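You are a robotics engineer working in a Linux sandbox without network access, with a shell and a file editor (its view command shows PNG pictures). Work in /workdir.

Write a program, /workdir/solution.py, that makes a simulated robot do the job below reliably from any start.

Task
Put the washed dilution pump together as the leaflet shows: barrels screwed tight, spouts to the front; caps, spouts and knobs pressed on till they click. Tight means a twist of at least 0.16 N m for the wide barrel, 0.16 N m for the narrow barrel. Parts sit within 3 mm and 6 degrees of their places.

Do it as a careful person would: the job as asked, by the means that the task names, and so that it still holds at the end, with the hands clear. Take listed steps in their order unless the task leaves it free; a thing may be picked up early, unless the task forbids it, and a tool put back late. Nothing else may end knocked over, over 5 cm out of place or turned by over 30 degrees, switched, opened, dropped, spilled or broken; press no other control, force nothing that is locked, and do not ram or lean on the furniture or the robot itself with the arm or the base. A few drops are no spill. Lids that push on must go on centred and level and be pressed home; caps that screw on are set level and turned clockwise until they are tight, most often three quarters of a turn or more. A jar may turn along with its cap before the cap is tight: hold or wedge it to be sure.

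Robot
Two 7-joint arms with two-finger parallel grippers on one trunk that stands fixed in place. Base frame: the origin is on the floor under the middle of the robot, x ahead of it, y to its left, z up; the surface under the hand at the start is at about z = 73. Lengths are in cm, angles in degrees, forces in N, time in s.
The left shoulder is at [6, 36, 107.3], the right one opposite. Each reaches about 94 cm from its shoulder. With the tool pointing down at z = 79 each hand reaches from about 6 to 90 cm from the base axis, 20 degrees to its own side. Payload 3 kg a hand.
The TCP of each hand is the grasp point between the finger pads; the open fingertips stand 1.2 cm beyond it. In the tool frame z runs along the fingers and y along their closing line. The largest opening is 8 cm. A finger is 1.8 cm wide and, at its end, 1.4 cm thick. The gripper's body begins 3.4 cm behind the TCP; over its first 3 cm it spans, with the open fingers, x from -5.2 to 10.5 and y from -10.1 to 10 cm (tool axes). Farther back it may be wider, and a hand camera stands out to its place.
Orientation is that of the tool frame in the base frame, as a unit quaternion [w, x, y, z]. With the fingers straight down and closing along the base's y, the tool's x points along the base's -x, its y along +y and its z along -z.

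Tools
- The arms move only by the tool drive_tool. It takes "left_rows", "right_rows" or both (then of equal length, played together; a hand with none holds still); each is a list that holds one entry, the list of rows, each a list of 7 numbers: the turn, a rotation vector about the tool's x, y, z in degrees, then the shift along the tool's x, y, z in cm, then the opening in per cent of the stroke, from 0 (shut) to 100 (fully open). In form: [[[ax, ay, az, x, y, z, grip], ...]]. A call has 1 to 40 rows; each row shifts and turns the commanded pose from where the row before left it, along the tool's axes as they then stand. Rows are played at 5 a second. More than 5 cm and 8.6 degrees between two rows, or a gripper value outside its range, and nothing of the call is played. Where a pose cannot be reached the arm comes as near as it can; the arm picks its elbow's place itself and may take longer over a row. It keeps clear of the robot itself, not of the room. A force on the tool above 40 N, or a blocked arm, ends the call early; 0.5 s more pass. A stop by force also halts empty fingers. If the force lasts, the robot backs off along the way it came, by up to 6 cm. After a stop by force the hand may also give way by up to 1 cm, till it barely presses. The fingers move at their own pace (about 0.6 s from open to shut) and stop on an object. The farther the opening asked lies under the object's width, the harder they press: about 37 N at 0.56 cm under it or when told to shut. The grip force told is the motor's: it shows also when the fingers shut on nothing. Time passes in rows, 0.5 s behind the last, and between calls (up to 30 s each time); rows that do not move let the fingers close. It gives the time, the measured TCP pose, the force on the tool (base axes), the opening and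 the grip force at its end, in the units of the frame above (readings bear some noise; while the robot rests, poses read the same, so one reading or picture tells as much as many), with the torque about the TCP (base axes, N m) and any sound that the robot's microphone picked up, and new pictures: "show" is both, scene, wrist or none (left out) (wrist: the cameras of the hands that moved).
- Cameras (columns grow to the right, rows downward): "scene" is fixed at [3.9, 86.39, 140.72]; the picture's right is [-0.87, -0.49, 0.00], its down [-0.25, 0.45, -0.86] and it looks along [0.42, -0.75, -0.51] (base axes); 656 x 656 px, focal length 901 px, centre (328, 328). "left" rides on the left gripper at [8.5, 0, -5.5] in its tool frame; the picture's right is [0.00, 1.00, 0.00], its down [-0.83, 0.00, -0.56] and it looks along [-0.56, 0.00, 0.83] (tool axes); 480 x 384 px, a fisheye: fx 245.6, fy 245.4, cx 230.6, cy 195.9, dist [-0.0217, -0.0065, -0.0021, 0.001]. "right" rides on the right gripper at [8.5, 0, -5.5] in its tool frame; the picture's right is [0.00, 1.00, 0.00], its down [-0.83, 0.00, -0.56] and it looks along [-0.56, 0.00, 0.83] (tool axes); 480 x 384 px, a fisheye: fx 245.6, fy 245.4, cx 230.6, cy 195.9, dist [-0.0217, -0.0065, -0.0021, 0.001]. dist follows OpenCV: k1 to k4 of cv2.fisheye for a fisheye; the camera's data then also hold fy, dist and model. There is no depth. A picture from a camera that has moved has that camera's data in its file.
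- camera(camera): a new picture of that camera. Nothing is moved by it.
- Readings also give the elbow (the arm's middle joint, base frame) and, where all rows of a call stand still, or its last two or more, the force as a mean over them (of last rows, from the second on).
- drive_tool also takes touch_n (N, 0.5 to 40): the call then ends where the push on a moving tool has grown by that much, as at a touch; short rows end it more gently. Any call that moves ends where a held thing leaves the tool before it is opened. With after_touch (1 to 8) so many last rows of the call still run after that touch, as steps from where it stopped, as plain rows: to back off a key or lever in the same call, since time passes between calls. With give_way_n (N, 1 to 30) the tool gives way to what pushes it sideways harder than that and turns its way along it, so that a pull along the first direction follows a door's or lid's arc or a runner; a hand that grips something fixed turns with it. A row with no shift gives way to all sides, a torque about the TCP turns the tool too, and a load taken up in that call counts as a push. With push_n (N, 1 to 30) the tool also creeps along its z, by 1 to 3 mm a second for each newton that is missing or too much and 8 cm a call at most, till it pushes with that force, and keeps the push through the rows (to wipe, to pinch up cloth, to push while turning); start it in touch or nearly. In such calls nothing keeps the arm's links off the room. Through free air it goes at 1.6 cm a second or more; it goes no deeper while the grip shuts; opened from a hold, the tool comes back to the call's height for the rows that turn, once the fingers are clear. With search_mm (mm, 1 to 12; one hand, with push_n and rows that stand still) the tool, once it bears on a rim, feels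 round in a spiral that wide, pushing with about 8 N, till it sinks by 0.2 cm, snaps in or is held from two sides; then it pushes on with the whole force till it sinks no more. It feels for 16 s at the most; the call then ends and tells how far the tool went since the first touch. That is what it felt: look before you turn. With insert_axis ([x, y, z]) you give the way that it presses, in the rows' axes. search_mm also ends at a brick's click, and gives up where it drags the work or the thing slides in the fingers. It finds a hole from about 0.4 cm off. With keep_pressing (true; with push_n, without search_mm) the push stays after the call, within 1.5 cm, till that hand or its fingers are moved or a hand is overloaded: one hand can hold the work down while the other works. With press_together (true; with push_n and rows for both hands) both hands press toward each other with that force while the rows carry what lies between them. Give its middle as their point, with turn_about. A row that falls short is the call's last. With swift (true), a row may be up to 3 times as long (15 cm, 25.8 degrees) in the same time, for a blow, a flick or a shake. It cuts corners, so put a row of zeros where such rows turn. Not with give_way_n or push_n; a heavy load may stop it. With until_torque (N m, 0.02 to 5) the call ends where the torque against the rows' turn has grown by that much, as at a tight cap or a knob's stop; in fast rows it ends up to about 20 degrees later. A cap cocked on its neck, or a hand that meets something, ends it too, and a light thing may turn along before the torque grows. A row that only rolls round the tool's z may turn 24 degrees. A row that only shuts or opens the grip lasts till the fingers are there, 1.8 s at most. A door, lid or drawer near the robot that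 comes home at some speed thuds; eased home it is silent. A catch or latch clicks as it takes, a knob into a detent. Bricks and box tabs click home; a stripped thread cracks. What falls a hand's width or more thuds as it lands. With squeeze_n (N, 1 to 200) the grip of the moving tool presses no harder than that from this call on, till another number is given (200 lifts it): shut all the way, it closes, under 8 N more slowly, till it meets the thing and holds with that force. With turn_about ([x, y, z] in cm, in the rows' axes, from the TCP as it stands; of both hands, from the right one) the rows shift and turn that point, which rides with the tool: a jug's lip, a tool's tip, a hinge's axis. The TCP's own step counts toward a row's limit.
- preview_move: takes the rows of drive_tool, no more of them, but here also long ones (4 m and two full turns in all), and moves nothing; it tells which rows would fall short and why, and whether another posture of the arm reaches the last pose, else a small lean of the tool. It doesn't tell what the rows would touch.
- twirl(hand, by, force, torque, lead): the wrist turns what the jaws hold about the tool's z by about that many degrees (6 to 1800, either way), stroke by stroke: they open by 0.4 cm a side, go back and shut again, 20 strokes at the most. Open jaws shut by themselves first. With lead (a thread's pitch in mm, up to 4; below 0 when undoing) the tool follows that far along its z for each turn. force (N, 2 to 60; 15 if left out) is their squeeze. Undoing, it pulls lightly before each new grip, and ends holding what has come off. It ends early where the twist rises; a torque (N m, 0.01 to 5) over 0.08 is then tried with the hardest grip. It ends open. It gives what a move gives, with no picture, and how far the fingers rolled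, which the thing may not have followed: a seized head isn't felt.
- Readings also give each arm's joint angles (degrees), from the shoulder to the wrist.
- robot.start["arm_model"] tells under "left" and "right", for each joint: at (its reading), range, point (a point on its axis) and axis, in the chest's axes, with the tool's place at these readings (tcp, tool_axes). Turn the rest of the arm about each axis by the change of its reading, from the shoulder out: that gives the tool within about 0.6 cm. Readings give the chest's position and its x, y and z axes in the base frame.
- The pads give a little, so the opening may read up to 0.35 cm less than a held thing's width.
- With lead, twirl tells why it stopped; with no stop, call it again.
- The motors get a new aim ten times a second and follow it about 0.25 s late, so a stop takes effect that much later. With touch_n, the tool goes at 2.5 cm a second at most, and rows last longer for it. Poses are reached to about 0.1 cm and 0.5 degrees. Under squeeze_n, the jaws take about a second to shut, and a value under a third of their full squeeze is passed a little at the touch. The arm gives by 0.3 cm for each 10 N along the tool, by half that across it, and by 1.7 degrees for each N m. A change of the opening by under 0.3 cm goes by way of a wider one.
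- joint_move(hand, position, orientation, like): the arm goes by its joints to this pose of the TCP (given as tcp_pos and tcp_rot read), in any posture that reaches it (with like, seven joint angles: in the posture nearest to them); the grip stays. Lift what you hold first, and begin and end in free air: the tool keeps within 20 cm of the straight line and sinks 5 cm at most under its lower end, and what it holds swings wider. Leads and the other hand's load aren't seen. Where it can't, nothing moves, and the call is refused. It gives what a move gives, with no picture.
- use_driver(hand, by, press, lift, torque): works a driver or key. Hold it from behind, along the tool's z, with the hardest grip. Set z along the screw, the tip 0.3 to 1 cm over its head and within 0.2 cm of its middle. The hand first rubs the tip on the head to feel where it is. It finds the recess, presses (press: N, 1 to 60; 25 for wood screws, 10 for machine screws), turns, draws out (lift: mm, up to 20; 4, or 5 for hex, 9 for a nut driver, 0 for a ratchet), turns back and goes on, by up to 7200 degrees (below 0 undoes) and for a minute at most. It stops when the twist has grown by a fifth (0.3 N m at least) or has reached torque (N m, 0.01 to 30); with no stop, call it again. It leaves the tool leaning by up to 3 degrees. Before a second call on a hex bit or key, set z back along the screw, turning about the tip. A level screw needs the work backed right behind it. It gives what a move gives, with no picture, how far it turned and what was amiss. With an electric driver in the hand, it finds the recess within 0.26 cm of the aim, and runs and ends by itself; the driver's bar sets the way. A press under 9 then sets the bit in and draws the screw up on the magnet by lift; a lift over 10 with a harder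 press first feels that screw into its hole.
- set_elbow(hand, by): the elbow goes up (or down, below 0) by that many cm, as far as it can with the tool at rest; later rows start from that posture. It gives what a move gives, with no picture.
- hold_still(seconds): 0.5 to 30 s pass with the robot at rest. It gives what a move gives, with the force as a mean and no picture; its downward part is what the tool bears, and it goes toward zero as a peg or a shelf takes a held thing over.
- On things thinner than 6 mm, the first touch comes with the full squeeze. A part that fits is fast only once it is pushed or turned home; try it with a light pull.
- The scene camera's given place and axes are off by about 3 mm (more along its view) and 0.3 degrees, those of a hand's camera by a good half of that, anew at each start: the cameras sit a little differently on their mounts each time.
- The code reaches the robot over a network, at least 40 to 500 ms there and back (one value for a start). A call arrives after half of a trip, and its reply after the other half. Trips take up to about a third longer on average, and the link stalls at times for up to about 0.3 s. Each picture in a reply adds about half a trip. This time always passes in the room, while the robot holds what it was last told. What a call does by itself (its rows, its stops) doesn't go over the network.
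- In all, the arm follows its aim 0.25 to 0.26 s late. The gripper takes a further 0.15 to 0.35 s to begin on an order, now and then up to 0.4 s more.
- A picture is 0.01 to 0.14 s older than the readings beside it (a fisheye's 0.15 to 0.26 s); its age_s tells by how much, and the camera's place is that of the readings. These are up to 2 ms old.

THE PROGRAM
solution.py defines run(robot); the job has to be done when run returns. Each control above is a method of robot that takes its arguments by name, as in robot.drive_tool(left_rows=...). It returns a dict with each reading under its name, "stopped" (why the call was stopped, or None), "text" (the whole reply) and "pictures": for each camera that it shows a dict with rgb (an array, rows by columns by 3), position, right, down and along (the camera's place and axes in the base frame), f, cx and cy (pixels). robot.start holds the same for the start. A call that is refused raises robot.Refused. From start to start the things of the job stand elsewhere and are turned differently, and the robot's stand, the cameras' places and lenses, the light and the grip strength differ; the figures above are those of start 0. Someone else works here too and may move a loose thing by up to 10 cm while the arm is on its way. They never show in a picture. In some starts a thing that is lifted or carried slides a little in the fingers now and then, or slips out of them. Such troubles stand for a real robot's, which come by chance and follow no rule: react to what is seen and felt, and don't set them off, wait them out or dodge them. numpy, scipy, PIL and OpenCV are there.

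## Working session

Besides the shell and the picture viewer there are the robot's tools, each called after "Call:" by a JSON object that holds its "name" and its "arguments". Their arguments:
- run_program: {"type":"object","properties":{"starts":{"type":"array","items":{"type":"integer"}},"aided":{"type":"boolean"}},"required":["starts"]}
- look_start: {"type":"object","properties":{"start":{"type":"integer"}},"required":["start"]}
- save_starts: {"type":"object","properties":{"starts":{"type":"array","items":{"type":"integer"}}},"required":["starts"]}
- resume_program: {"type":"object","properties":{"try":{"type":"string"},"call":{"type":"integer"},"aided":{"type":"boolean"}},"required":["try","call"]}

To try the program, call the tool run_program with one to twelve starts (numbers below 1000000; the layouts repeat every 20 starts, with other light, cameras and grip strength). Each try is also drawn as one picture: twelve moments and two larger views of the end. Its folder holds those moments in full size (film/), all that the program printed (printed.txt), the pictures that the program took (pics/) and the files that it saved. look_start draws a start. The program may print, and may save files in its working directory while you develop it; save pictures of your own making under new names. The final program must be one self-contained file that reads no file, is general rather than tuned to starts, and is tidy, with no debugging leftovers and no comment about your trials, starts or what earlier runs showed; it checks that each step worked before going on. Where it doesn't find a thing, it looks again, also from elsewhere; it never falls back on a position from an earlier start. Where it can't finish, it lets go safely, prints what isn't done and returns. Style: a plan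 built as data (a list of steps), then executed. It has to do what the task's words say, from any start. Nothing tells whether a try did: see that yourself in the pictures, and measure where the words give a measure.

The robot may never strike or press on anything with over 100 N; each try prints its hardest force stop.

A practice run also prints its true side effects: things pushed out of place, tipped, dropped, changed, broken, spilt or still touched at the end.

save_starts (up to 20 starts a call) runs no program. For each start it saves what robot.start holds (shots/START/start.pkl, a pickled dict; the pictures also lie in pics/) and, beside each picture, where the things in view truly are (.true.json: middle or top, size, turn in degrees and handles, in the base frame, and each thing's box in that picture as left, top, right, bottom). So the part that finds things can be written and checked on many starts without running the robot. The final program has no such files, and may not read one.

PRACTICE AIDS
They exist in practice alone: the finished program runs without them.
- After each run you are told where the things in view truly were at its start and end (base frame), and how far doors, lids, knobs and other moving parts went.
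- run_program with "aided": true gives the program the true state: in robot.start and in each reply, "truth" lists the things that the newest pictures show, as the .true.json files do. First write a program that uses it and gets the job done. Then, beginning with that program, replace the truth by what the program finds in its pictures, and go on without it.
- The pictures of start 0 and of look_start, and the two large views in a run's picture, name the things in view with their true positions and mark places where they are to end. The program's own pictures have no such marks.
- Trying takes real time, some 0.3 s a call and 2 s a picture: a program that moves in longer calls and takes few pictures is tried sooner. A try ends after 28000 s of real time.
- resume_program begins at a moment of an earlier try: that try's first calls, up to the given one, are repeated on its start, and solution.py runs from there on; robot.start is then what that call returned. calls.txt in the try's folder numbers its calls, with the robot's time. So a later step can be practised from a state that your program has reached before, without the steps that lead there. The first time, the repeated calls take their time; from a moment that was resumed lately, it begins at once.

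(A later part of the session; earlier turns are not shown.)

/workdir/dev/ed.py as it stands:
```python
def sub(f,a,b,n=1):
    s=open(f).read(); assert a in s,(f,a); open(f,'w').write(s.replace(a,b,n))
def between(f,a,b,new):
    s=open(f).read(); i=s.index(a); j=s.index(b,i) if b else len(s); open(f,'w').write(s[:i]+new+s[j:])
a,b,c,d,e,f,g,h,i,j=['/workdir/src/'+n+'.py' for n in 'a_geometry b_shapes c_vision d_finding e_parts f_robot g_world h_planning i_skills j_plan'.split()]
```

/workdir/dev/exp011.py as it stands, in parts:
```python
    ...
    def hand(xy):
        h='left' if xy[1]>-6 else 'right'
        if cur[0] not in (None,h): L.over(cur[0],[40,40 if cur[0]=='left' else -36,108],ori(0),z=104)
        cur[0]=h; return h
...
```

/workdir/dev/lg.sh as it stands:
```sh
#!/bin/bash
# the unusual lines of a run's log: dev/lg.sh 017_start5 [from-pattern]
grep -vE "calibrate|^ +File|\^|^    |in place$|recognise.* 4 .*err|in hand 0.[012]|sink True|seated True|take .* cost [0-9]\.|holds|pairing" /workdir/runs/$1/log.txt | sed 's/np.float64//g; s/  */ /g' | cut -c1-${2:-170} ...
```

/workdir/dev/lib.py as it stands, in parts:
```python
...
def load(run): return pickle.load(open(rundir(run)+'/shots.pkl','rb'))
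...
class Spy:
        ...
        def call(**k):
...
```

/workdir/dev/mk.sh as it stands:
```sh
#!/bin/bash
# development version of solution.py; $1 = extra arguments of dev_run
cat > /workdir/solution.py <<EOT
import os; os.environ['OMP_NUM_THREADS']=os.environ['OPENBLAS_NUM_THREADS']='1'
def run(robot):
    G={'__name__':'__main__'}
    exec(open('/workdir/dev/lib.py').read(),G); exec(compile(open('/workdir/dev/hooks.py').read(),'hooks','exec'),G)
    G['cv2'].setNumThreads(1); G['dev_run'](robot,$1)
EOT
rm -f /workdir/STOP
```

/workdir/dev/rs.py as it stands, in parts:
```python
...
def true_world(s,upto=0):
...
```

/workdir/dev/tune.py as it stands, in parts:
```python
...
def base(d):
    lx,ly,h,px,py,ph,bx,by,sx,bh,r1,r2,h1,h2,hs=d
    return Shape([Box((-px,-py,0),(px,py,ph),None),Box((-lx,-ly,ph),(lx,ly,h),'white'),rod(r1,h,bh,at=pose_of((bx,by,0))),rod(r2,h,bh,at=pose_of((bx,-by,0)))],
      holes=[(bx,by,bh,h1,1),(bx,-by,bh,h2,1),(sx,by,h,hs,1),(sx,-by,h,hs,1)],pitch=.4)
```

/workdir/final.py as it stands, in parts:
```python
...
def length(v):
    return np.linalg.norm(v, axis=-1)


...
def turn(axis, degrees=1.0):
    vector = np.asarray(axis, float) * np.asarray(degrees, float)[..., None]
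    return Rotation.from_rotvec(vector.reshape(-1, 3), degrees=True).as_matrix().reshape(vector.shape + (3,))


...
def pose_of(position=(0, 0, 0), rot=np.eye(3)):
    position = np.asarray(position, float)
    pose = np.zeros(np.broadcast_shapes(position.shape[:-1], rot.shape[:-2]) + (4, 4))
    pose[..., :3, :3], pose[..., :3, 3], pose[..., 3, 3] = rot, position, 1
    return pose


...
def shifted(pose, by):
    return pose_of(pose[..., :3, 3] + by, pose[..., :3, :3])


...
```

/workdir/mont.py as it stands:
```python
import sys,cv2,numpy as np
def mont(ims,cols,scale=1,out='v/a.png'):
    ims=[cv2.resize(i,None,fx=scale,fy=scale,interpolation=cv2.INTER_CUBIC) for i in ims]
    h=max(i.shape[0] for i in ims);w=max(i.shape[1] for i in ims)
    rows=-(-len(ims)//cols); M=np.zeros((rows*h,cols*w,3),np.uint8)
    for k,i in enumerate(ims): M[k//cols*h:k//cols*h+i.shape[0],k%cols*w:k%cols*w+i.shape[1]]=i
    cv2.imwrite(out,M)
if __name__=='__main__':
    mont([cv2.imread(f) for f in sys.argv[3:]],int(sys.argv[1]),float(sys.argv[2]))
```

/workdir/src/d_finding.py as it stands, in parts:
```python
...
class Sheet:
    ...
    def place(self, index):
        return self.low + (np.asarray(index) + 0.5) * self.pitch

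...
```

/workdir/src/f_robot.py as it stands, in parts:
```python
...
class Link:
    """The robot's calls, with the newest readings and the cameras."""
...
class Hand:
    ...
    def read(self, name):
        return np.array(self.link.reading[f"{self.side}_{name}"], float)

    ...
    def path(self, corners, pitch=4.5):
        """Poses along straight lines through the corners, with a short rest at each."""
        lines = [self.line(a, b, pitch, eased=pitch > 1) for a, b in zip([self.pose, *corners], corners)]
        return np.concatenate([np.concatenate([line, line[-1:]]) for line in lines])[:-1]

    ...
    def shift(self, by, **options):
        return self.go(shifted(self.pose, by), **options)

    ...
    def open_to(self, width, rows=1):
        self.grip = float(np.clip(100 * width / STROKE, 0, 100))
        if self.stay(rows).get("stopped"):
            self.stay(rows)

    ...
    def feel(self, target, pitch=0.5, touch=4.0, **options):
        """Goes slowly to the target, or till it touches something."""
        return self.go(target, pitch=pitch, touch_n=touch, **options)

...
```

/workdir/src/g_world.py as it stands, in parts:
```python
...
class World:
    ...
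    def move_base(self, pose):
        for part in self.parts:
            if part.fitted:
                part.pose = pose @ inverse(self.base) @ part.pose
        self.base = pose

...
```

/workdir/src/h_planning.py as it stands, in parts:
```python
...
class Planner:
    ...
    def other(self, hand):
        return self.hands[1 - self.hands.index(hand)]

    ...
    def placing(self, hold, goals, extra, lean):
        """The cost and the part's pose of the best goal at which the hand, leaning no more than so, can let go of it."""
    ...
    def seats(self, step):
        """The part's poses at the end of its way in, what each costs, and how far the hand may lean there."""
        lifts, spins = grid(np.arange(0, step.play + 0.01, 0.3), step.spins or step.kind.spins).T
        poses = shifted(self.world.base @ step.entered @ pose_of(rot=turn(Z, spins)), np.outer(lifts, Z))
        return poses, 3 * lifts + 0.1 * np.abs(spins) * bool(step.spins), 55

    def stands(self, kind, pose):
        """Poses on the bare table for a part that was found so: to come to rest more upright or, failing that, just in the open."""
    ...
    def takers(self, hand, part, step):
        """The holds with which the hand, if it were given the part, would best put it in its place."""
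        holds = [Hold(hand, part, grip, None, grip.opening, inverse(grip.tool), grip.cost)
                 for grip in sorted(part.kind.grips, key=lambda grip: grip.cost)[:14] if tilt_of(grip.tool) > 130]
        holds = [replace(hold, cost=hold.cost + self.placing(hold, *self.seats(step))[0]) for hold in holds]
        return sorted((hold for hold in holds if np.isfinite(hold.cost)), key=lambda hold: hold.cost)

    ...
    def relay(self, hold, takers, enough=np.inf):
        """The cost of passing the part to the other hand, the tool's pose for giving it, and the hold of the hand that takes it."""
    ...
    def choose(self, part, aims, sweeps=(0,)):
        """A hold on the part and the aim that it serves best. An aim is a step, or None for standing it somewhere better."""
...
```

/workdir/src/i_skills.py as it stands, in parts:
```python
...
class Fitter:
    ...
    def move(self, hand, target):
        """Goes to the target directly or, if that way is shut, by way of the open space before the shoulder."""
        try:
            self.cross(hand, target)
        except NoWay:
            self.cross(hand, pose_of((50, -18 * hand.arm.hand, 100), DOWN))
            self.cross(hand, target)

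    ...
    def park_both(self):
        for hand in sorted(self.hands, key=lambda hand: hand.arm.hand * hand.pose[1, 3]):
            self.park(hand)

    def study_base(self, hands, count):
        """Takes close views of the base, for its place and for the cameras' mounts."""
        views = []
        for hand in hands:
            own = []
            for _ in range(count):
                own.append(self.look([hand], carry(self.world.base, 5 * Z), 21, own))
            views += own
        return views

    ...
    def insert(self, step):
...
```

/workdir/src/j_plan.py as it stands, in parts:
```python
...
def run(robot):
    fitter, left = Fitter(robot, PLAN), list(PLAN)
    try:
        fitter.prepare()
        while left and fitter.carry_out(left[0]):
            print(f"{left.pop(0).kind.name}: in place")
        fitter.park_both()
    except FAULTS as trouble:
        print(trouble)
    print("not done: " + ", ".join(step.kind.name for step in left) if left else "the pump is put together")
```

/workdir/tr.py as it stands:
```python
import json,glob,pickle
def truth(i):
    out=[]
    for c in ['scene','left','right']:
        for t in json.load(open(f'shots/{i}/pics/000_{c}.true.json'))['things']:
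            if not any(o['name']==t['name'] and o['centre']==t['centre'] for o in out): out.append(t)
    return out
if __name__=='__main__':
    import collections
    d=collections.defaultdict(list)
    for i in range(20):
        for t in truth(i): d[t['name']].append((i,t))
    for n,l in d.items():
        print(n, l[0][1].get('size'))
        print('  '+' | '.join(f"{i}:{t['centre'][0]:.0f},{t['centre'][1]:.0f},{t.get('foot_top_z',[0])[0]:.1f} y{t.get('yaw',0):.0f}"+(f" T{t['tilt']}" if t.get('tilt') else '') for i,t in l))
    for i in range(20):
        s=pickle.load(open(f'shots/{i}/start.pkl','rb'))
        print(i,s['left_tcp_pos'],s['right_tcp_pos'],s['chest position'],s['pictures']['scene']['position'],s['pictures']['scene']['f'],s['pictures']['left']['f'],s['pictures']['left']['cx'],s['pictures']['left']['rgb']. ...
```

Call:
{"name": "resume_program", "arguments": {"try": "025_start18", "call": 25, "aided": true}}

```text
start 18: the program ran to its end; ended at 120 s after 7 calls; force stops 0; side effects: none; picture: runs/026_start18/film.png
truly, at the start (base frame, cm): large valve ball middle [67.5, -5.9, 73.9], turned -137.0 degrees; blue valve cage middle [85.1, -4.7, 75.1], turned 95.0 degrees; wide plunger middle [86.0, -35.7, 78.0], turned 23.0 degrees; small valve ball middle [58.4, -6.3, 73.6], turned -105.0 degrees; orange valve cage middle [62.5, -1.4, 74.3], turned -177.0 degrees; narrow plunger middle [67.0, 23.8, 78.5], turned 0.0 degrees; handle bar middle [62.5, 29.8, 75.2], turned 0.0 degrees; wide barrel middle [74.8, -10.8, 78.0], turned 43.0 degrees; blue barrel cap middle [74.2, -29.1, 74.4], turned 103.0 degrees; spout middle [75.0, -21.3, 77.2], turned 0.0 degrees; red knob middle [73.4, 1.6, 73.9], turned 36.0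 degrees; narrow barrel middle [59.2, 25.0, 78.0], turned 102.0 degrees; orange barrel cap middle [55.7, 1.0, 73.6], turned 180.0 degrees; spout middle [57.5, 15.2, 77.2], turned 0.0 degrees; red knob middle [73.9, 5.0, 74.2], turned 136.0 degrees; flip lid of the solution bottle middle [60.6, 43.8, 89.3], turned to -0.0 degrees (shut 0.0, open 150.0)
truly, at the end (base frame, cm): large valve ball middle [67.5, -5.9, 73.9], turned -137.0 degrees; blue valve cage middle [85.1, -4.7, 75.1], turned 95.0 degrees; wide plunger middle [86.0, -35.7, 78.0], turned 23.0 degrees; small valve ball middle [58.4, -6.3, 73.6], turned -105.0 degrees; orange valve cage middle [62.5, -1.4, 74.3], turned -177.0 degrees; narrow plunger middle [67.0, 23.8, 78.5], turned 0.0 degrees; handle bar middle [62.5, 29.8, 75.2], turned 0.0 degrees; wide barrel middle [74.8, -10.8, 78.0], turned 43.0 degrees; blue barrel cap middle [74.2, -29.1, 74.4], turned 103.0 degrees; spout middle [75.0, -21.3, 77.2], turned 0.0 degrees; red knob middle [73.4, 1.6, 73.9], turned 36.0 degrees; narrow barrel middle [59.2, 25.0, 78.0], turned 102.0 degrees; orange barrel cap middle [55.7, 1.0, 73.6], turned 180.0 degrees; spout middle [57.5, 15.2, 77.2], turned 0.0 degrees; red knob middle [73.9, 5.0, 74.2], turned 136.0 degrees; pump base middle [81.9, 12.0, 76.1], turned 90.0 degrees
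truly, parts that move: flip lid of the solution bottle turns from 0 (shut) to 150 (open) degrees: -0 at the start, -0 to -0 on the way, -0 at the end; green spray button slides from 0 (shut) to 5 (open) mm: -0 at the start, -0 to -0 on the way, -0 at the end
[80.45, 7.47, 79.41] [-0.5, 0.1, -0.3] [-0.01, 0.04, -0.09] 4.59 None
[80.45, 7.47, 79.41] [1.0, -0.8, -5.3] [-0.04, -0.02, 0.02] 4.59 None
[80.45, 7.47, 79.44] [2.9, -0.6, -9.6] [-0.04, -0.02, 0.02] 4.59 None
[80.41, 7.51, 79.56] [0.7, -0.7, -11.6] [-0.06, -0.01, 0.0] 4.59 None
[80.43, 7.5, 79.95] [-2.4, -0.7, -11.5] [0.06, 0.02, -0.01] 4.57 None
[80.58, 7.52, 81.05] [-0.4, 0.1, -0.2] [0.02, 0.02, -0.04] 0.0 stopped in row 4 (left hand): the held thing left the tool; the commanded pose is now the measured one
clock: 119.4
left_tcp_pos: [80.56, 7.51, 81.04]
left_tcp_rot: [0.002, 0.992, -0.13, 0.002]
left_ft_force: [0.6, 0.3, 1.0]
left_mean force: [-0.11, -0.07, -0.11]
left_ft_torque: [0.0, -0.03, 0.02]
left_opening: 0.0
left_grip_force: 19.1
left_joint angles: [19.6, 70.5, 2.8, 44.0, -2.7, 65.2, -173.2]
left_elbow: [36.7, 24.9, 110.19]
right_tcp_pos: [38.99, -45.0, 113.99]
right_tcp_rot: [-0.001, 0.706, 0.708, 0.002]
right_ft_force: [-0.1, -0.6, -0.3]
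right_mean force: [0.29, 0.13, 0.08]
right_ft_torque: [-0.02, 0.0, -0.02]
right_opening: 7.99
right_grip_force: 0.1
right_joint angles: [-16.0, -39.7, 0.5, 145.0, 0.6, 74.6, 74.1]
right_elbow: [-7.22, -32.05, 136.66]
left joints allow a turn about the tool's z of: [40.0, -300.0]
chest position: [0.01, -0.01, 107.32]
chest axes: [[1.0, 0.0, 0.0], [0.0, 1.0, 0.0], [0.0, 0.0, 1.0]]
```

```bash
cd /workdir; cat > solution.py <<'EOF'
import os; os.environ['OMP_NUM_THREADS']=os.environ['OPENBLAS_NUM_THREADS']='1'
def run(robot):
    G={'__name__':'__main__'}
    exec(open('/workdir/dev/lib.py').read(),G)
    import pickle; G['S0']=pickle.load(open('/workdir/shots/18/start.pkl','rb')); G['robot']=robot
    exec('''
robot.start={**S0,**robot.start}
L=Link(robot); h=L.hands[0]
def show(r): print(r['left_tcp_pos'],r['left_ft_force'],r['left_ft_torque'],r['left_opening'],r['stopped'])
T=pose_of((80.5,16.5,79.45),DOWN)
h.grip=50; h.go(shifted(h.pose,4*Z)); h.go(shifted(T,6*Z)); h.feel(T); h.open_to(0)
for k in range(6): show(h.go(shifted(h.pose,1.8*Y),pitch=.2,rest=0))
h.open_to(4); h.shift(10*Z); L.call('camera',camera='scene')
''',G)
EOF
```

```text
(no output)
```

Call:
{"name": "resume_program", "arguments": {"try": "025_start18", "call": 22, "aided": true}}

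```text
start 18: the program ran to its end; ended at 135 s after 13 calls; force stops 0; side effects: dp base was pushed out of place; picture: runs/027_start18/film.png
truly, at the start (base frame, cm): large valve ball middle [67.5, -5.9, 73.9], turned -137.0 degrees; blue valve cage middle [85.1, -4.7, 75.1], turned 95.0 degrees; wide plunger middle [86.0, -35.7, 78.0], turned 23.0 degrees; small valve ball middle [58.4, -6.3, 73.6], turned -105.0 degrees; orange valve cage middle [62.5, -1.4, 74.3], turned -177.0 degrees; narrow plunger middle [67.0, 23.8, 78.5], turned 0.0 degrees; handle bar middle [62.5, 29.8, 75.2], turned 0.0 degrees; wide barrel middle [74.8, -10.8, 78.0], turned 43.0 degrees; blue barrel cap middle [74.2, -29.1, 74.4], turned 103.0 degrees; spout middle [75.0, -21.3, 77.2], turned 0.0 degrees; red knob middle [73.4, 1.6, 73.9], turned 36.0 degrees; narrow barrel middle [59.2, 25.0, 78.0], turned 102.0 degrees; orange barrel cap middle [55.7, 1.0, 73.6], turned 180.0 degrees; spout middle [57.5, 15.2, 77.2], turned 0.0 degrees; red knob middle [73.9, 5.0, 74.2], turned 136.0 degrees; flip lid of the solution bottle middle [60.6, 43.8, 89.3], turned to -0.0 degrees (shut 0.0, open 150.0)
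truly, at the end (base frame, cm): large valve ball middle [67.5, -5.9, 73.9], turned -137.0 degrees; blue valve cage middle [85.1, -4.7, 75.1], turned 95.0 degrees; wide plunger middle [86.0, -35.7, 78.0], turned 23.0 degrees; small valve ball middle [58.4, -6.3, 73.6], turned -105.0 degrees; orange valve cage middle [62.5, -1.4, 74.3], turned -177.0 degrees; narrow plunger middle [67.0, 23.8, 78.5], turned 0.0 degrees; handle bar middle [62.5, 29.8, 75.2], turned 0.0 degrees; wide barrel middle [74.8, -10.8, 78.0], turned 43.0 degrees; blue barrel cap middle [74.2, -29.1, 74.4], turned 103.0 degrees; spout middle [75.0, -21.3, 77.2], turned 0.0 degrees; red knob middle [73.4, 1.6, 73.9], turned 36.0 degrees; narrow barrel middle [59.2, 25.0, 78.0], turned 102.0 degrees; orange barrel cap middle [55.7, 1.0, 73.6], turned 180.0 degrees; spout middle [57.5, 15.2, 77.2], turned 0.0 degrees; red knob middle [73.5, 5.2, 73.9], turned 147.0 degrees; white spray button middle [83.7, 40.5, 83.9], slid to -0.0 (shut 0.0, open 0.5)
truly, parts that move: flip lid of the solution bottle turns from 0 (shut) to 150 (open) degrees: -0 at the start, -0 to -0 on the way, -0 at the end; green spray button slides from 0 (shut) to 5 (open) mm: -0 at the start, -0 to -0 on the way, -0 at the end; white spray button slides from 0 (shut) to 5 (open) mm: -0 at the start, -0 to -0 on the way, -0 at the end
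[80.46, 16.86, 79.59] [1.1, -22.7, 0.9] [0.03, 0.02, 0.07] 2.62 None
[80.4, 18.37, 79.68] [-0.6, -23.8, 1.2] [-0.13, -0.05, -0.16] 2.66 None
[80.43, 20.16, 79.75] [-1.9, -25.5, 2.2] [-0.16, -0.01, -0.15] 2.67 None
[80.47, 22.07, 79.68] [-1.5, -22.9, 1.8] [-0.08, 0.02, -0.19] 2.68 None
[80.45, 23.73, 79.71] [-5.3, -24.7, 5.1] [-0.11, 0.04, -0.19] 2.68 None
[80.47, 25.85, 79.68] [0.1, -22.5, 0.7] [-0.11, -0.03, -0.16] 2.68 None
```

```bash
cd /workdir; export OMP_NUM_THREADS=1; cat > /tmp/t5.py <<'EOF'
import sys; sys.path.insert(0,'/workdir')
from dev.rs import *
cv2.setNumThreads(1)
for d in eval(sys.argv[1]):
    F,W,P=true_world(18); W.move_base(shifted(W.base@pose_of(rot=turn(Z,d[2])),(*d[:2],0))); out=[]
    for step in PLAN:
        p=min([p for p in W.parts if p.kind is step.kind and not p.fitted],key=lambda p:length(p.middle-(W.base@step.home)[:3,3]+(0,-20*np.sign(step.place[1])*W.base[1,1],0)))
        H,aim=P.choose(p,[*step.ways,None]); c=99; t='NONE'
        if H and aim and aim.relayed:
            cr,tool,H2=P.relay(H,P.takers(P.other(H.hand),p,step)); c=H.cost+cr; t='RELAY'
        elif H:
            c,g=P.placing(H,*(P.seats(aim) if aim else P.stands(p.kind,p.pose))); c+=H.cost; t='' if aim is step else 'HALT' if aim else 'STAGE'
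        out.append(f"{p.kind.name} {H.hand.side[0] if H else ''}{c:.0f}{t}")
        p.pose,p.fitted=W.base@step.home,True
    print(d,'; '.join(out),flush=True)
EOF
(python /tmp/t5.py "[(-3.4,7,0),(-3.4,12,0)]" > o1.txt 2>&1 & python /tmp/t5.py "[(-3.4,9,0),(-2,9,8)]" > o2.txt 2>&1; wait); cat o1.txt o2.txt; ls runs/027_start18/pics runs/027_start18/film | head -30
```

```text
(-3.4, 7, 0) large ball l3; small ball l5; blue cage r8; orange cage l0; wide barrel l3; narrow barrel l0; wide plunger r12; narrow plunger l1; blue cap r13; orange cap l7; spout r49STAGE; spout l13; handle bar l8; knob r55STAGE; knob l61STAGE
(-3.4, 12, 0) large ball l3; small ball l5; blue cage r10STAGE; orange cage l0; wide barrel l3; narrow barrel l0; wide plunger r15; narrow plunger l1; blue cap r7STAGE; orange cap l7; spout r49STAGE; spout l13; handle bar l8; knob l57STAGE; knob l34STAGE
(-3.4, 9, 0) large ball l3; small ball l5; blue cage r13; orange cage l0; wide barrel l3; narrow barrel l0; wide plunger r13; narrow plunger l1; blue cap r14; orange cap l7; spout r49STAGE; spout l13; handle bar l8; knob r55STAGE; knob r67STAGE
(-2, 9, 8) large ball l3; small ball l5; blue cage r10STAGE; orange cage l0; wide barrel l3; narrow barrel l0; wide plunger r14; narrow plunger l1; blue cap r7STAGE; orange cap l7; spout r49STAGE; spout l14; handle bar l8; knob r55STAGE; knob l58STAGE
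runs/027_start18/film:
00_0s.png
01_7s.png
02_20s.png
03_59s.png
04_65s.png
05_83s.png
06_91s.png
07_107s.png
08_115s.png
09_124s.png
10_134s.png
11_135s.png

runs/027_start18/pics:
032_left.json
032_left.png
049_scene.json
049_scene.png
```

```bash
cd /workdir; cat > /tmp/e5.py <<'EOF'
exec(open('/workdir/dev/ed.py').read())
sub(i,'''    def study_base(''','''    def stand_clear(self):
        for hand in sorted(self.hands, key=self.planner.is_parked):
            self.move(hand, pose_of((48, -24 * hand.arm.hand, 112), DOWN))

    def study_base(''')
sub(j,"fitter.park_both()","fitter.stand_clear()")
EOF
python /tmp/e5.py; dev/mk.sh; cat dev/lg2.sh; cat end.py
```

```text
#!/bin/bash
# only the troubles of a run
/workdir/dev/lg.sh $1 ${2:-190} | grep -vE "recognise .* 13 [0-9.]+s .*err \[ ?-?0\.[012]?[0-9]* +-?0\.[012]?[0-9]* +-?0\.[012]?[0-9]* *\]|survey [0-9]+s base.*, |crossing|base 0.3.*True|choose .*direct|take .* cost 1[0-9]"
# the last true place of every part of a run, in the base's frame
import sys; sys.path.insert(0,'/workdir/dev')
from rs import *
for run in sys.argv[1:]:
    S=load(run); states,_=pickle.load(open(rundir(run)+'/states.pkl','rb')); B=states[-1]['base']; bad=[]
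    for step in PLAN:
        home=B@step.home; mid=carry(home,step.kind.shape.middle); name=NAMES.get(step.kind.name,step.kind.name)
        seen=[(k,t) for k,r in enumerate(S) for t in r.get('truth') or [] if t['name']==name and length(np.array(t['centre'])-mid)<2.5]
        if not seen: bad.append(f'{step.kind.name}: never seen near'); continue
        k,t=seen[-1]; e=np.array(t['centre'])-mid; yaw=wrap(t['yaw']+90-heading(B[:3,0])) if step.kind is SPOUT_KIND else 0
        if length(e)>.25 or (t['tilt']>4 and not step.kind.is_ball and not (step.kind is BAR_KIND and t['tilt']>176)) or abs(yaw)>4: bad.append(f"{step.kind.name} {e} tilt {t['tilt']} yaw {yaw:.0f} shot {k}/{len(S)}")
    print(run,'OK' if not bad else bad)
```

Call:
{"name": "run_program", "arguments": {"starts": [251,254,257,250,259,244,255,248], "aided": true}}

```text
start 251: the program ran to its end; ended at 1135 s after 343 calls; force stops 0; side effects: none; picture: runs/028_start251/film.png
truly, at the start (base frame, cm): large valve ball middle [50.2, 9.8, 74.7], turned -13.0 degrees; blue valve cage middle [56.3, 34.4, 75.1], turned 140.0 degrees; wide plunger middle [73.3, 16.5, 77.7], turned -132.0 degrees; small valve ball middle [82.5, -2.0, 73.6], turned -145.0 degrees; orange valve cage middle [63.1, 3.3, 74.3], turned 170.0 degrees; narrow plunger middle [68.0, -18.8, 78.5], turned 180.0 degrees; handle bar middle [72.5, -24.8, 75.2], turned 180.0 degrees; wide barrel middle [62.5, 12.9, 78.0], turned -43.0 degrees; blue barrel cap middle [38.8, 30.5, 73.6], turned 10.0 degrees; spout middle [61.0, 25.0, 77.2], turned 178.0 degrees; red knob middle [38.0, 0.8, 73.9], turned 66.0 degrees; narrow barrel middle [76.5, -18.8, 78.0], turned 180.0 degrees; orange barrel cap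 middle [71.9, 0.7, 74.4], turned 106.0 degrees; spout middle [77.5, -10.2, 77.2], turned 180.0 degrees; red knob middle [81.4, 5.4, 73.9], turned 36.0 degrees; flip lid of the solution bottle middle [74.4, -38.9, 89.3], turned to -0.0 degrees (shut 0.0, open 150.0)
truly, at the end (base frame, cm): wide plunger middle [54.7, -2.5, 85.4], turned -166.0 degrees; narrow plunger middle [54.6, -11.5, 85.4], turned 117.0 degrees; handle bar middle [54.6, -7.0, 88.6], turned 89.0 degrees; wide barrel middle [54.6, -2.5, 82.3], turned 84.0 degrees; blue barrel cap middle [54.6, -2.5, 86.4], turned 1.0 degrees; spout middle [47.3, -2.5, 80.1], turned -89.0 degrees; red knob middle [54.6, -11.5, 90.0], turned -44.0 degrees; narrow barrel middle [54.6, -11.5, 82.3], turned 128.0 degrees; orange barrel cap middle [54.6, -11.5, 86.4], turned -145.0 degrees; spout middle [47.3, -11.5, 80.1], turned -92.0 degrees; red knob middle [54.7, -2.5, 90.0], turned -44.0 degrees; white spray button middle [51.2, -35.5, 83.9], slid to -0.0 (shut 0.0, open 0.5); white spray head middle [51.2, -35.5, 80.7], turned 70.0 degrees; pink spray button middle [58.2, -38.2, 83.7], slid to -0.0 (shut 0.0, open 0.5); pink spray head middle [58.2, -38.2, 80.5], turned -140.0 degrees; purple spray button middle [63.9, -37.3, 83.7], slid to -0.0 (shut 0.0, open 0.5)
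truly, parts that move: flip lid of the solution bottle turns from 0 (shut) to 150 (open) degrees: -0 at the start, -0 to -0 on the way, -0 at the end; blue spray button slides from 0 (shut) to 5 (open) mm: -0 at the start, -0 to -0 on the way, -0 at the end; white spray button slides from 0 (shut) to 5 (open) mm: -0 at the start, -0 to -0 on the way, -0 at the end; green spray button slides from 0 (shut) to 5 (open) mm: -0 at the start, -0 to -0 on the way, -0 at the end; dip tube of the white head turns from -32 (shut) to 32 (open) degrees: -0.1 at the start, -0.1 to -0.1 on the way, -0.1 at the end; purple spray button slides from 0 (shut) to 5 (open) mm: -0 at the start, -0 to -0 on the way, -0 at the end; pink spray button slides from 0 (shut) to 5 (open) mm: -0 at the start, -0 to -0 on the way, -0 at the end

start 254: the program ran to its end; ended at 1064 s after 358 calls; force stops 0; side effects: none; picture: runs/028_start254/film.png
truly, at the start (base frame, cm): large valve ball middle [59.5, 7.1, 73.9], turned 18.0 degrees; blue valve cage middle [72.4, 17.9, 74.3], turned 0.0 degrees; wide plunger middle [54.9, 37.5, 78.5], turned -108.0 degrees; small valve ball middle [71.4, -18.6, 74.4], turned 163.0 degrees; orange valve cage middle [74.8, 12.8, 74.3], turned -73.0 degrees; narrow plunger middle [67.5, -19.5, 78.5], turned -180.0 degrees; handle bar middle [72.0, -25.5, 75.2], turned -180.0 degrees; wide barrel middle [58.5, 14.6, 78.0], turned 153.0 degrees; blue barrel cap middle [44.3, 33.5, 74.1], turned -143.0 degrees; spout middle [60.0, 26.3, 77.2], turned 180.0 degrees; red knob middle [41.8, 11.8, 73.9], turned 107.0 degrees; narrow barrel middle [76.0, -19.5, 78.0], turned -180.0 degrees; orange barrel cap middle [71.5, 7.3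, 73.6], turned -162.0 degrees; spout middle [76.9, -10.9, 77.2], turned -180.0 degrees; red knob middle [58.9, -26.8, 73.9], turned 86.0 degrees; blue spray button middle [52.0, 45.0, 83.7], slid to -0.0 (shut 0.0, open 0.5)
truly, at the end (base frame, cm): blue valve cage middle [54.6, -2.5, 79.3], turned -136.0 degrees; wide plunger middle [54.6, -2.5, 85.4], turned -177.0 degrees; orange valve cage middle [54.6, -11.5, 79.3], turned 21.0 degrees; narrow plunger middle [54.6, -11.5, 85.4], turned -9.0 degrees; handle bar middle [54.6, -7.0, 88.6], turned -90.0 degrees; wide barrel middle [54.6, -2.5, 82.3], turned -111.0 degrees; blue barrel cap middle [54.6, -2.5, 86.4], turned -107.0 degrees; spout middle [47.3, -11.5, 80.1], turned -89.0 degrees; red knob middle [54.6, -11.5, 90.0], turned -127.0 degrees; narrow barrel middle [54.6, -11.5, 82.3], turned 128.0 degrees; orange barrel cap middle [54.6, -11.5, 86.4], turned -2.0 degrees; spout middle [47.3, -2.5, 80.1], turned -91.0 degrees; red knob middle [54.6, -2.5, 90.0], turned -86.0 degrees; white spray button middle [51.2, -35.5, 83.9], slid to -0.0 (shut 0.0, open 0.5); white spray head middle [51.2, -35.5, 80.7], turned 70.0 degrees; pink spray button middle [58.2, -38.2, 83.7], slid to -0.0 (shut 0.0, open 0.5)
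truly, parts that move: blue spray button slides from 0 (shut) to 5 (open) mm: -0 at the start, -0 to -0 on the way, -0 at the end; white spray button slides from 0 (shut) to 5 (open) mm: -0 at the start, -0 to -0 on the way, -0 at the end; flip lid of the solution bottle turns from 0 (shut) to 150 (open) degrees: -0 at the start, -0 to -0 on the way, -0 at the end; green spray button slides from 0 (shut) to 5 (open) mm: -0 at the start, -0 to -0 on the way, -0 at the end; purple spray button slides from 0 (shut) to 5 (open) mm: -0 at the start, -0 to -0 on the way, -0 at the end; pink spray button slides from 0 (shut) to 5 (open) mm: -0 at the start, -0 to -0 on the way, -0 at the end; dip tube of the pink head turns from -32 (shut) to 32 (open) degrees: -0.1 at the start, -0.1 to -0.1 on the way, -0.1 at the end

start 257: the program ran to its end; ended at 1398 s after 477 calls; force stops 0; side effects: none; picture: runs/028_start257/film.png
truly, at the start (base frame, cm): large valve ball middle [57.4, 7.5, 73.9], turned 6.0 degrees; blue valve cage middle [43.3, 28.4, 74.3], turned -134.0 degrees; wide plunger middle [58.0, 13.8, 78.5], turned 145.0 degrees; small valve ball middle [70.7, -25.9, 73.6], turned -112.0 degrees; orange valve cage middle [90.5, 10.0, 74.3], turned 99.0 degrees; narrow plunger middle [79.1, -19.4, 78.5], turned 178.0 degrees; handle bar middle [83.4, -25.6, 75.2], turned 178.0 degrees; wide barrel middle [70.0, 14.5, 78.0], turned -32.0 degrees; blue barrel cap middle [45.2, 21.9, 73.6], turned 89.0 degrees; spout middle [70.0, 26.3, 77.2], turned 180.0 degrees; red knob middle [70.0, 41.4, 73.9], turned -49.0 degrees; narrow barrel middle [87.6, -19.7, 78.0], turned 178.0 degrees; orange barrel cap middle [75.5, 0.3, 74.3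], turned -44.0 degrees; spout middle [88.8, -11.1, 77.2], turned 178.0 degrees; red knob middle [82.8, 5.9, 73.9], turned -97.0 degrees; white spray button middle [61.3, -35.5, 83.9], slid to -0.0 (shut 0.0, open 0.5)
truly, at the end (base frame, cm): blue valve cage middle [64.6, -2.5, 79.3], turned -88.0 degrees; wide plunger middle [64.6, -2.5, 85.4], turned -21.0 degrees; orange valve cage middle [64.6, -11.5, 79.3], turned 131.0 degrees; narrow plunger middle [64.6, -11.5, 85.4], turned 171.0 degrees; handle bar middle [64.6, -7.0, 88.6], turned 90.0 degrees; wide barrel middle [64.6, -2.5, 82.3], turned -145.0 degrees; blue barrel cap middle [64.6, -2.5, 86.4], turned 84.0 degrees; spout middle [57.3, -11.5, 80.1], turned -89.0 degrees; red knob middle [64.6, -11.5, 90.0], turned 74.0 degrees; narrow barrel middle [64.6, -11.5, 82.3], turned 6.0 degrees; orange barrel cap middle [64.6, -11.5, 86.4], turned 76.0 degrees; spout middle [57.3, -2.5, 80.1], turned -91.0 degrees; red knob middle [64.6, -2.5, 90.0], turned 68.0 degrees; white spray button middle [61.3, -35.5, 83.9], slid to -0.0 (shut 0.0, open 0.5); white spray head middle [61.3, -35.5, 80.7], turned 70.0 degrees; pink spray button middle [68.2, -38.1, 83.7], slid to -0.0 (shut 0.0, open 0.5)
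truly, parts that move: white spray button slides from 0 (shut) to 5 (open) mm: -0 at the start, -0 to -0 on the way, -0 at the end; blue spray button slides from 0 (shut) to 5 (open) mm: -0 at the start, -0 to -0 on the way, -0 at the end; green spray button slides from 0 (shut) to 5 (open) mm: -0 at the start, -0 to -0 on the way, -0 at the end; flip lid of the solution bottle turns from 0 (shut) to 150 (open) degrees: -0 at the start, -0 to -0 on the way, -0 at the end; purple spray button slides from 0 (shut) to 5 (open) mm: -0 at the start, -0 to -0 on the way, -0 at the end; dip tube of the purple head turns from -32 (shut) to 32 (open) degrees: -0.1 at the start, -0.1 to -0.1 on the way, -0.1 at the end; dip tube of the green head turns from -32 (shut) to 32 (open) degrees: -0.1 at the start, -0.1 to -0.1 on the way, -0.1 at the end; pink spray button slides from 0 (shut) to 5 (open) mm: -0 at the start, -0 to -0 on the way, -0 at the end

start 250: the program ran to its end; ended at 1540 s after 461 calls; force stops 0; side effects: none; picture: runs/028_start250/film.png
truly, at the start (base frame, cm): large valve ball middle [37.2, 23.0, 73.9], turned -135.0 degrees; blue valve cage middle [71.9, 16.4, 74.3], turned -162.0 degrees; wide plunger middle [44.1, 17.5, 78.1], turned 18.0 degrees; small valve ball middle [60.9, -30.9, 73.6], turned -42.0 degrees; orange valve cage middle [74.0, 9.6, 74.3], turned 142.0 degrees; narrow plunger middle [68.0, -18.8, 78.5], turned 180.0 degrees; handle bar middle [72.5, -24.8, 75.2], turned 180.0 degrees; wide barrel middle [57.3, 14.0, 78.0], turned -79.0 degrees; blue barrel cap middle [45.5, 35.8, 74.3], turned -126.0 degrees; spout middle [60.0, 26.3, 77.2], turned 180.0 degrees; red knob middle [51.4, 40.1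, 74.0], turned -172.0 degrees; narrow barrel middle [76.5, -18.8, 78.0], turned 180.0 degrees; orange barrel cap middle [81.0, -1.1, 74.4], turned 103.0 degrees; spout middle [77.5, -10.2, 77.2], turned 180.0 degrees; red knob middle [71.1, -13.1, 74.7], turned 160.0 degrees; pink spray button middle [58.2, -38.2, 83.7], slid to -0.0 (shut 0.0, open 0.5)
truly, at the end (base frame, cm): blue valve cage middle [54.6, -2.5, 79.3], turned -6.0 degrees; wide plunger middle [54.6, -2.5, 85.4], turned -153.0 degrees; orange valve cage middle [54.6, -11.5, 79.3], turned -91.0 degrees; narrow plunger middle [54.6, -11.5, 85.4], turned -152.0 degrees; handle bar middle [54.6, -7.0, 88.6], turned -90.0 degrees; wide barrel middle [54.6, -2.5, 82.3], turned 37.0 degrees; blue barrel cap middle [54.6, -2.5, 86.4], turned -57.0 degrees; spout middle [47.2, -2.5, 80.1], turned -90.0 degrees; red knob middle [54.6, -11.5, 90.0], turned 1.0 degrees; narrow barrel middle [54.6, -11.5, 82.3], turned 134.0 degrees; orange barrel cap middle [54.6, -11.5, 86.4], turned -107.0 degrees; spout middle [47.2, -11.5, 80.1], turned -90.0 degrees; red knob middle [54.6, -2.5, 90.0], turned -45.0 degrees; white spray button middle [51.3, -35.5, 83.9], slid to -0.0 (shut 0.0, open 0.5); white spray head middle [51.3, -35.5, 80.7], turned 69.0 degrees; pink spray button middle [58.2, -38.2, 83.7], slid to -0.0 (shut 0.0, open 0.5)
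truly, parts that move: pink spray button slides from 0 (shut) to 5 (open) mm: -0 at the start, -0 to -0 on the way, -0 at the end; blue spray button slides from 0 (shut) to 5 (open) mm: -0 at the start, -0 to -0 on the way, -0 at the end; white spray button slides from 0 (shut) to 5 (open) mm: -0 at the start, -0 to -0 on the way, -0 at the end; flip lid of the solution bottle turns from 0 (shut) to 150 (open) degrees: -0 at the start, -0 to -0 on the way, -0 at the end; green spray button slides from 0 (shut) to 5 (open) mm: -0 at the start, -0 to -0 on the way, -0 at the end; purple spray button slides from 0 (shut) to 5 (open) mm: -0 at the start, -0 to -0 on the way, -0 at the end; dip tube of the purple head turns from -32 (shut) to 32 (open) degrees: -0.1 at the start, -0.1 to -0.1 on the way, -0.1 at the end; dip tube of the blue head turns from -32 (shut) to 32 (open) degrees: -0.1 at the start, -0.1 to -0.1 on the way, -0.1 at the end

start 259: the program ran to its end; ended at 1042 s after 310 calls; force stops 0; side effects: none; picture: runs/028_start259/film.png
truly, at the start (base frame, cm): large valve ball middle [36.2, 31.6, 73.9], turned 167.0 degrees; blue valve cage middle [44.9, 13.1, 74.3], turned -167.0 degrees; wide plunger middle [83.5, 0.6, 77.7], turned -83.0 degrees; small valve ball middle [70.9, -4.1, 74.4], turned -175.0 degrees; orange valve cage middle [76.2, 2.4, 74.3], turned 32.0 degrees; narrow plunger middle [73.0, -23.8, 78.5], turned -180.0 degrees; handle bar middle [77.5, -29.8, 75.2], turned -180.0 degrees; wide barrel middle [66.4, 7.2, 78.0], turned -173.0 degrees; blue barrel cap middle [61.6, 32.5, 74.4], turned -3.0 degrees; spout middle [65.9, 22.8, 77.2], turned -177.0 degrees; red knob middle [53.2, 6.9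, 74.7], turned 105.0 degrees; narrow barrel middle [81.5, -23.8, 78.0], turned -180.0 degrees; orange barrel cap middle [68.0, -24.3, 74.3], turned -92.0 degrees; spout middle [82.5, -15.2, 77.2], turned -180.0 degrees; red knob middle [71.4, -12.9, 74.7], turned -38.0 degrees; white spray button middle [56.3, -40.5, 83.9], slid to -0.0 (shut 0.0, open 0.5)
truly, at the end (base frame, cm): blue valve cage middle [59.6, -7.5, 79.3], turned 146.0 degrees; wide plunger middle [59.6, -7.5, 85.4], turned 111.0 degrees; orange valve cage middle [59.6, -16.5, 79.3], turned -173.0 degrees; narrow plunger middle [59.6, -16.5, 85.4], turned -161.0 degrees; handle bar middle [59.6, -12.0, 88.6], turned -90.0 degrees; wide barrel middle [59.6, -7.5, 82.3], turned 66.0 degrees; blue barrel cap middle [59.6, -7.5, 86.4], turned 112.0 degrees; spout middle [52.3, -7.5, 80.1], turned -91.0 degrees; red knob middle [59.6, -16.5, 90.0], turned 141.0 degrees; narrow barrel middle [59.6, -16.5, 82.3], turned 130.0 degrees; orange barrel cap middle [59.6, -16.5, 86.4], turned -89.0 degrees; spout middle [52.1, -16.4, 80.1], turned -91.0 degrees; red knob middle [59.6, -7.5, 90.0], turned -118.0 degrees; white spray button middle [56.3, -40.5, 83.9], slid to -0.0 (shut 0.0, open 0.5); blue spray button middle [57.0, 40.0, 83.7], slid to -0.0 (shut 0.0, open 0.5); white spray head middle [56.3, -40.5, 80.7], turned 70.0 degrees
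truly, parts that move: white spray button slides from 0 (shut) to 5 (open) mm: -0 at the start, -0 to -0 on the way, -0 at the end; blue spray button slides from 0 (shut) to 5 (open) mm: -0 at the start, -0 to -0 on the way, -0 at the end; green spray button slides from 0 (shut) to 5 (open) mm: -0 at the start, -0 to -0 on the way, -0 at the end; flip lid of the solution bottle turns from 0 (shut) to 150 (open) degrees: -0 at the start, -0 to -0 on the way, -0 at the end; purple spray button slides from 0 (shut) to 5 (open) mm: -0 at the start, -0 to -0 on the way, -0 at the end

start 244: the program ran to its end; ended at 1386 s after 445 calls; force stops 1, the hardest at 40 N; side effects: none; picture: runs/028_start244/film.png
truly, at the start (base frame, cm): large valve ball middle [34.0, 27.1, 73.9], turned 132.0 degrees; blue valve cage middle [41.1, 18.1, 74.3], turned -36.0 degrees; wide plunger middle [58.2, 36.6, 78.5], turned 94.0 degrees; small valve ball middle [75.3, -0.3, 74.4], turned -153.0 degrees; orange valve cage middle [83.5, -14.7, 74.0], turned 82.0 degrees; narrow plunger middle [68.0, -18.8, 78.5], turned -180.0 degrees; handle bar middle [72.5, -24.8, 75.2], turned -180.0 degrees; wide barrel middle [62.2, 13.8, 78.0], turned -171.0 degrees; blue barrel cap middle [50.4, 37.2, 74.4], turned -75.0 degrees; spout middle [60.2, 25.2, 77.2], turned -179.0 degrees; red knob middle [79.8, 17.3, 73.9], turned -110.0 degrees; narrow barrel middle [76.5, -18.8, 78.0], turned 180.0 degrees; orange barrel cap middle [76.6, 9.8, 73.6], turned -94.0 degrees; spout middle [77.5, -10.2, 77.2], turned -180.0 degrees; red knob middle [66.5, -31.3, 73.9], turned 15.0 degrees; pump base middle [53.0, -7.0, 76.1], turned -90.0 degrees
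truly, at the end (base frame, cm): blue valve cage middle [54.6, -2.5, 79.3], turned -17.0 degrees; wide plunger middle [54.7, -2.5, 85.4], turned 86.0 degrees; orange valve cage middle [54.6, -11.5, 79.3], turned -112.0 degrees; narrow plunger middle [54.6, -11.5, 85.4], turned 128.0 degrees; handle bar middle [54.6, -7.0, 88.6], turned 90.0 degrees; wide barrel middle [54.6, -2.5, 82.3], turned -163.0 degrees; blue barrel cap middle [54.6, -2.5, 86.4], turned -19.0 degrees; spout middle [47.3, -11.5, 80.1], turned -90.0 degrees; red knob middle [54.6, -11.5, 90.0], turned -133.0 degrees; narrow barrel middle [54.6, -11.5, 82.3], turned 146.0 degrees; orange barrel cap middle [54.6, -11.5, 86.4], turned 16.0 degrees; spout middle [47.3, -2.5, 80.1], turned -90.0 degrees; red knob middle [54.7, -2.5, 90.0], turned -159.0 degrees; white spray button middle [51.3, -35.5, 83.9], slid to -0.0 (shut 0.0, open 0.5); white spray head middle [51.3, -35.5, 80.7], turned 70.0 degrees; pink spray button middle [58.2, -38.1, 83.7], slid to -0.0 (shut 0.0, open 0.5)
truly, parts that move: blue spray button slides from 0 (shut) to 5 (open) mm: -0 at the start, -0 to -0 on the way, -0 at the end; white spray button slides from 0 (shut) to 5 (open) mm: -0 at the start, -0 to -0 on the way, -0 at the end; flip lid of the solution bottle turns from 0 (shut) to 150 (open) degrees: -0 at the start, -0 to -0 on the way, -0 at the end; green spray button slides from 0 (shut) to 5 (open) mm: -0 at the start, -0 to -0 on the way, -0 at the end; dip tube of the white head turns from -32 (shut) to 32 (open) degrees: -0.1 at the start, -0.1 to -0.1 on the way, -0.1 at the end; purple spray button slides from 0 (shut) to 5 (open) mm: -0 at the start, -0 to -0 on the way, -0 at the end; dip tube of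 the purple head turns from -32 (shut) to 32 (open) degrees: -0.1 at the start, -0.1 to -0.1 on the way, -0.1 at the end; pink spray button slides from 0 (shut) to 5 (open) mm: -0 at the start, -0 to -0 on the way, -0 at the end

start 255: the program ran to its end; ended at 965 s after 321 calls; force stops 0; side effects: none; picture: runs/028_start255/film.png
truly, at the start (base frame, cm): large valve ball middle [41.3, 31.3, 73.9], turned 58.0 degrees; blue valve cage middle [49.4, 16.5, 74.4], turned 47.0 degrees; wide plunger middle [33.0, 22.3, 77.7], turned -65.0 degrees; small valve ball middle [74.2, 11.8, 73.6], turned 42.0 degrees; orange valve cage middle [78.3, -10.6, 75.1], turned 79.0 degrees; narrow plunger middle [72.6, -22.8, 78.5], turned -179.0 degrees; handle bar middle [77.2, -28.7, 75.2], turned -179.0 degrees; wide barrel middle [62.9, 7.9, 78.0], turned -25.0 degrees; blue barrel cap middle [40.7, 7.0, 73.6], turned 94.0 degrees; spout middle [65.0, 21.3, 77.2], turned 180.0 degrees; red knob middle [54.2, 30.2, 74.7], turned -4.0 degrees; narrow barrel middle [80.2, -20.7, 78.0], turned 115.0 degrees; orange barrel cap middle [79.8, 11.1, 73.6], turned -97.0 degrees; spout middle [81.9, -13.9, 77.2], turned -179.0 degrees; red knob middle [69.4, -16.3, 74.7], turned 112.0 degrees; pump base middle [58.0, -12.0, 76.1], turned -90.0 degrees
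truly, at the end (base frame, cm): blue valve cage middle [59.6, -7.6, 79.3], turned 76.0 degrees; wide plunger middle [59.6, -7.5, 85.4], turned -121.0 degrees; orange valve cage middle [59.6, -16.5, 79.3], turned -81.0 degrees; narrow plunger middle [59.5, -16.5, 85.4], turned 149.0 degrees; handle bar middle [59.6, -12.0, 88.6], turned 89.0 degrees; wide barrel middle [59.6, -7.5, 82.3], turned -99.0 degrees; blue barrel cap middle [59.6, -7.5, 86.4], turned 41.0 degrees; spout middle [52.1, -7.5, 80.1], turned -90.0 degrees; red knob middle [59.5, -16.6, 90.0], turned -28.0 degrees; narrow barrel middle [59.6, -16.5, 82.3], turned -58.0 degrees; orange barrel cap middle [59.6, -16.5, 86.4], turned 89.0 degrees; spout middle [52.2, -16.5, 80.1], turned -90.0 degrees; red knob middle [59.6, -7.5, 90.0], turned 34.0 degrees; white spray button middle [56.2, -40.5, 83.9], slid to -0.0 (shut 0.0, open 0.5); blue spray button middle [57.0, 40.0, 83.7], slid to -0.0 (shut 0.0, open 0.5); white spray head middle [56.2, -40.5, 80.7], turned 70.0 degrees
truly, parts that move: blue spray button slides from 0 (shut) to 5 (open) mm: -0 at the start, -0 to -0 on the way, -0 at the end; white spray button slides from 0 (shut) to 5 (open) mm: -0 at the start, -0 to -0 on the way, -0 at the end; green spray button slides from 0 (shut) to 5 (open) mm: -0 at the start, -0 to -0 on the way, -0 at the end; flip lid of the solution bottle turns from 0 (shut) to 150 (open) degrees: -0 at the start, -0 to -0 on the way, -0 at the end; purple spray button slides from 0 (shut) to 5 (open) mm: -0 at the start, -0 to -0 on the way, -0 at the end

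start 248: the program ran to its end; ended at 1151 s after 351 calls; force stops 0; side effects: none; picture: runs/028_start248/film.png
truly, at the start (base frame, cm): large valve ball middle [80.6, 7.8, 73.9], turned 149.0 degrees; blue valve cage middle [49.3, 40.8, 74.3], turned -84.0 degrees; wide plunger middle [59.6, 37.8, 78.5], turned -108.0 degrees; small valve ball middle [68.2, 0.5, 74.4], turned 29.0 degrees; orange valve cage middle [64.4, -31.5, 74.3], turned 123.0 degrees; narrow plunger middle [68.0, -18.8, 78.5], turned 180.0 degrees; handle bar middle [72.5, -24.8, 75.2], turned 180.0 degrees; wide barrel middle [62.5, 10.6, 78.0], turned 40.0 degrees; blue barrel cap middle [52.1, 28.0, 74.4], turned 119.0 degrees; spout middle [60.1, 26.3, 77.2], turned -174.0 degrees; red knob middle [49.4, 9.9, 74.7], turned -121.0 degrees; narrow barrel middle [76.5, -18.8, 78.0], turned 180.0 degrees; orange barrel cap middle [63.1, -8.8, 74.4], turned -69.0 degrees; spout middle [77.5, -10.2, 77.2], turned 180.0 degrees; red knob middle [81.1, -20.2, 74.7], turned 105.0 degrees; white spray button middle [51.2, -35.5, 83.9], slid to -0.0 (shut 0.0, open 0.5)
truly, at the end (base frame, cm): blue valve cage middle [54.5, -2.5, 79.3], turned 136.0 degrees; wide plunger middle [54.6, -2.6, 85.4], turned -175.0 degrees; orange valve cage middle [54.6, -11.5, 79.3], turned 25.0 degrees; narrow plunger middle [54.6, -11.5, 85.4], turned -85.0 degrees; handle bar middle [54.6, -7.0, 88.6], turned 90.0 degrees; wide barrel middle [54.6, -2.5, 82.3], turned -49.0 degrees; blue barrel cap middle [54.6, -2.5, 86.4], turned 94.0 degrees; spout middle [47.2, -11.6, 80.1], turned -89.0 degrees; red knob middle [54.6, -2.5, 90.0], turned 12.0 degrees; narrow barrel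 middle [54.6, -11.5, 82.3], turned -138.0 degrees; orange barrel cap middle [54.6, -11.5, 86.4], turned -65.0 degrees; spout middle [47.2, -2.6, 80.1], turned -89.0 degrees; red knob middle [54.6, -11.6, 90.0], turned -163.0 degrees; white spray button middle [51.2, -35.5, 83.9], slid to -0.0 (shut 0.0, open 0.5); white spray head middle [51.2, -35.5, 80.7], turned 70.0 degrees; pink spray button middle [58.2, -38.2, 83.7], slid to -0.0 (shut 0.0, open 0.5)
truly, parts that move: white spray button slides from 0 (shut) to 5 (open) mm: -0 at the start, -0 to -0 on the way, -0 at the end; blue spray button slides from 0 (shut) to 5 (open) mm: -0 at the start, -0 to -0 on the way, -0 at the end; flip lid of the solution bottle turns from 0 (shut) to 150 (open) degrees: -0 at the start, -0 to -0 on the way, -0 at the end; green spray button slides from 0 (shut) to 5 (open) mm: -0 at the start, -0 to -0 on the way, -0 at the end; purple spray button slides from 0 (shut) to 5 (open) mm: -0 at the start, -0 to -0 on the way, -0 at the end; pink spray button slides from 0 (shut) to 5 (open) mm: -0 at the start, -0 to -0 on the way, -0 at the end
```

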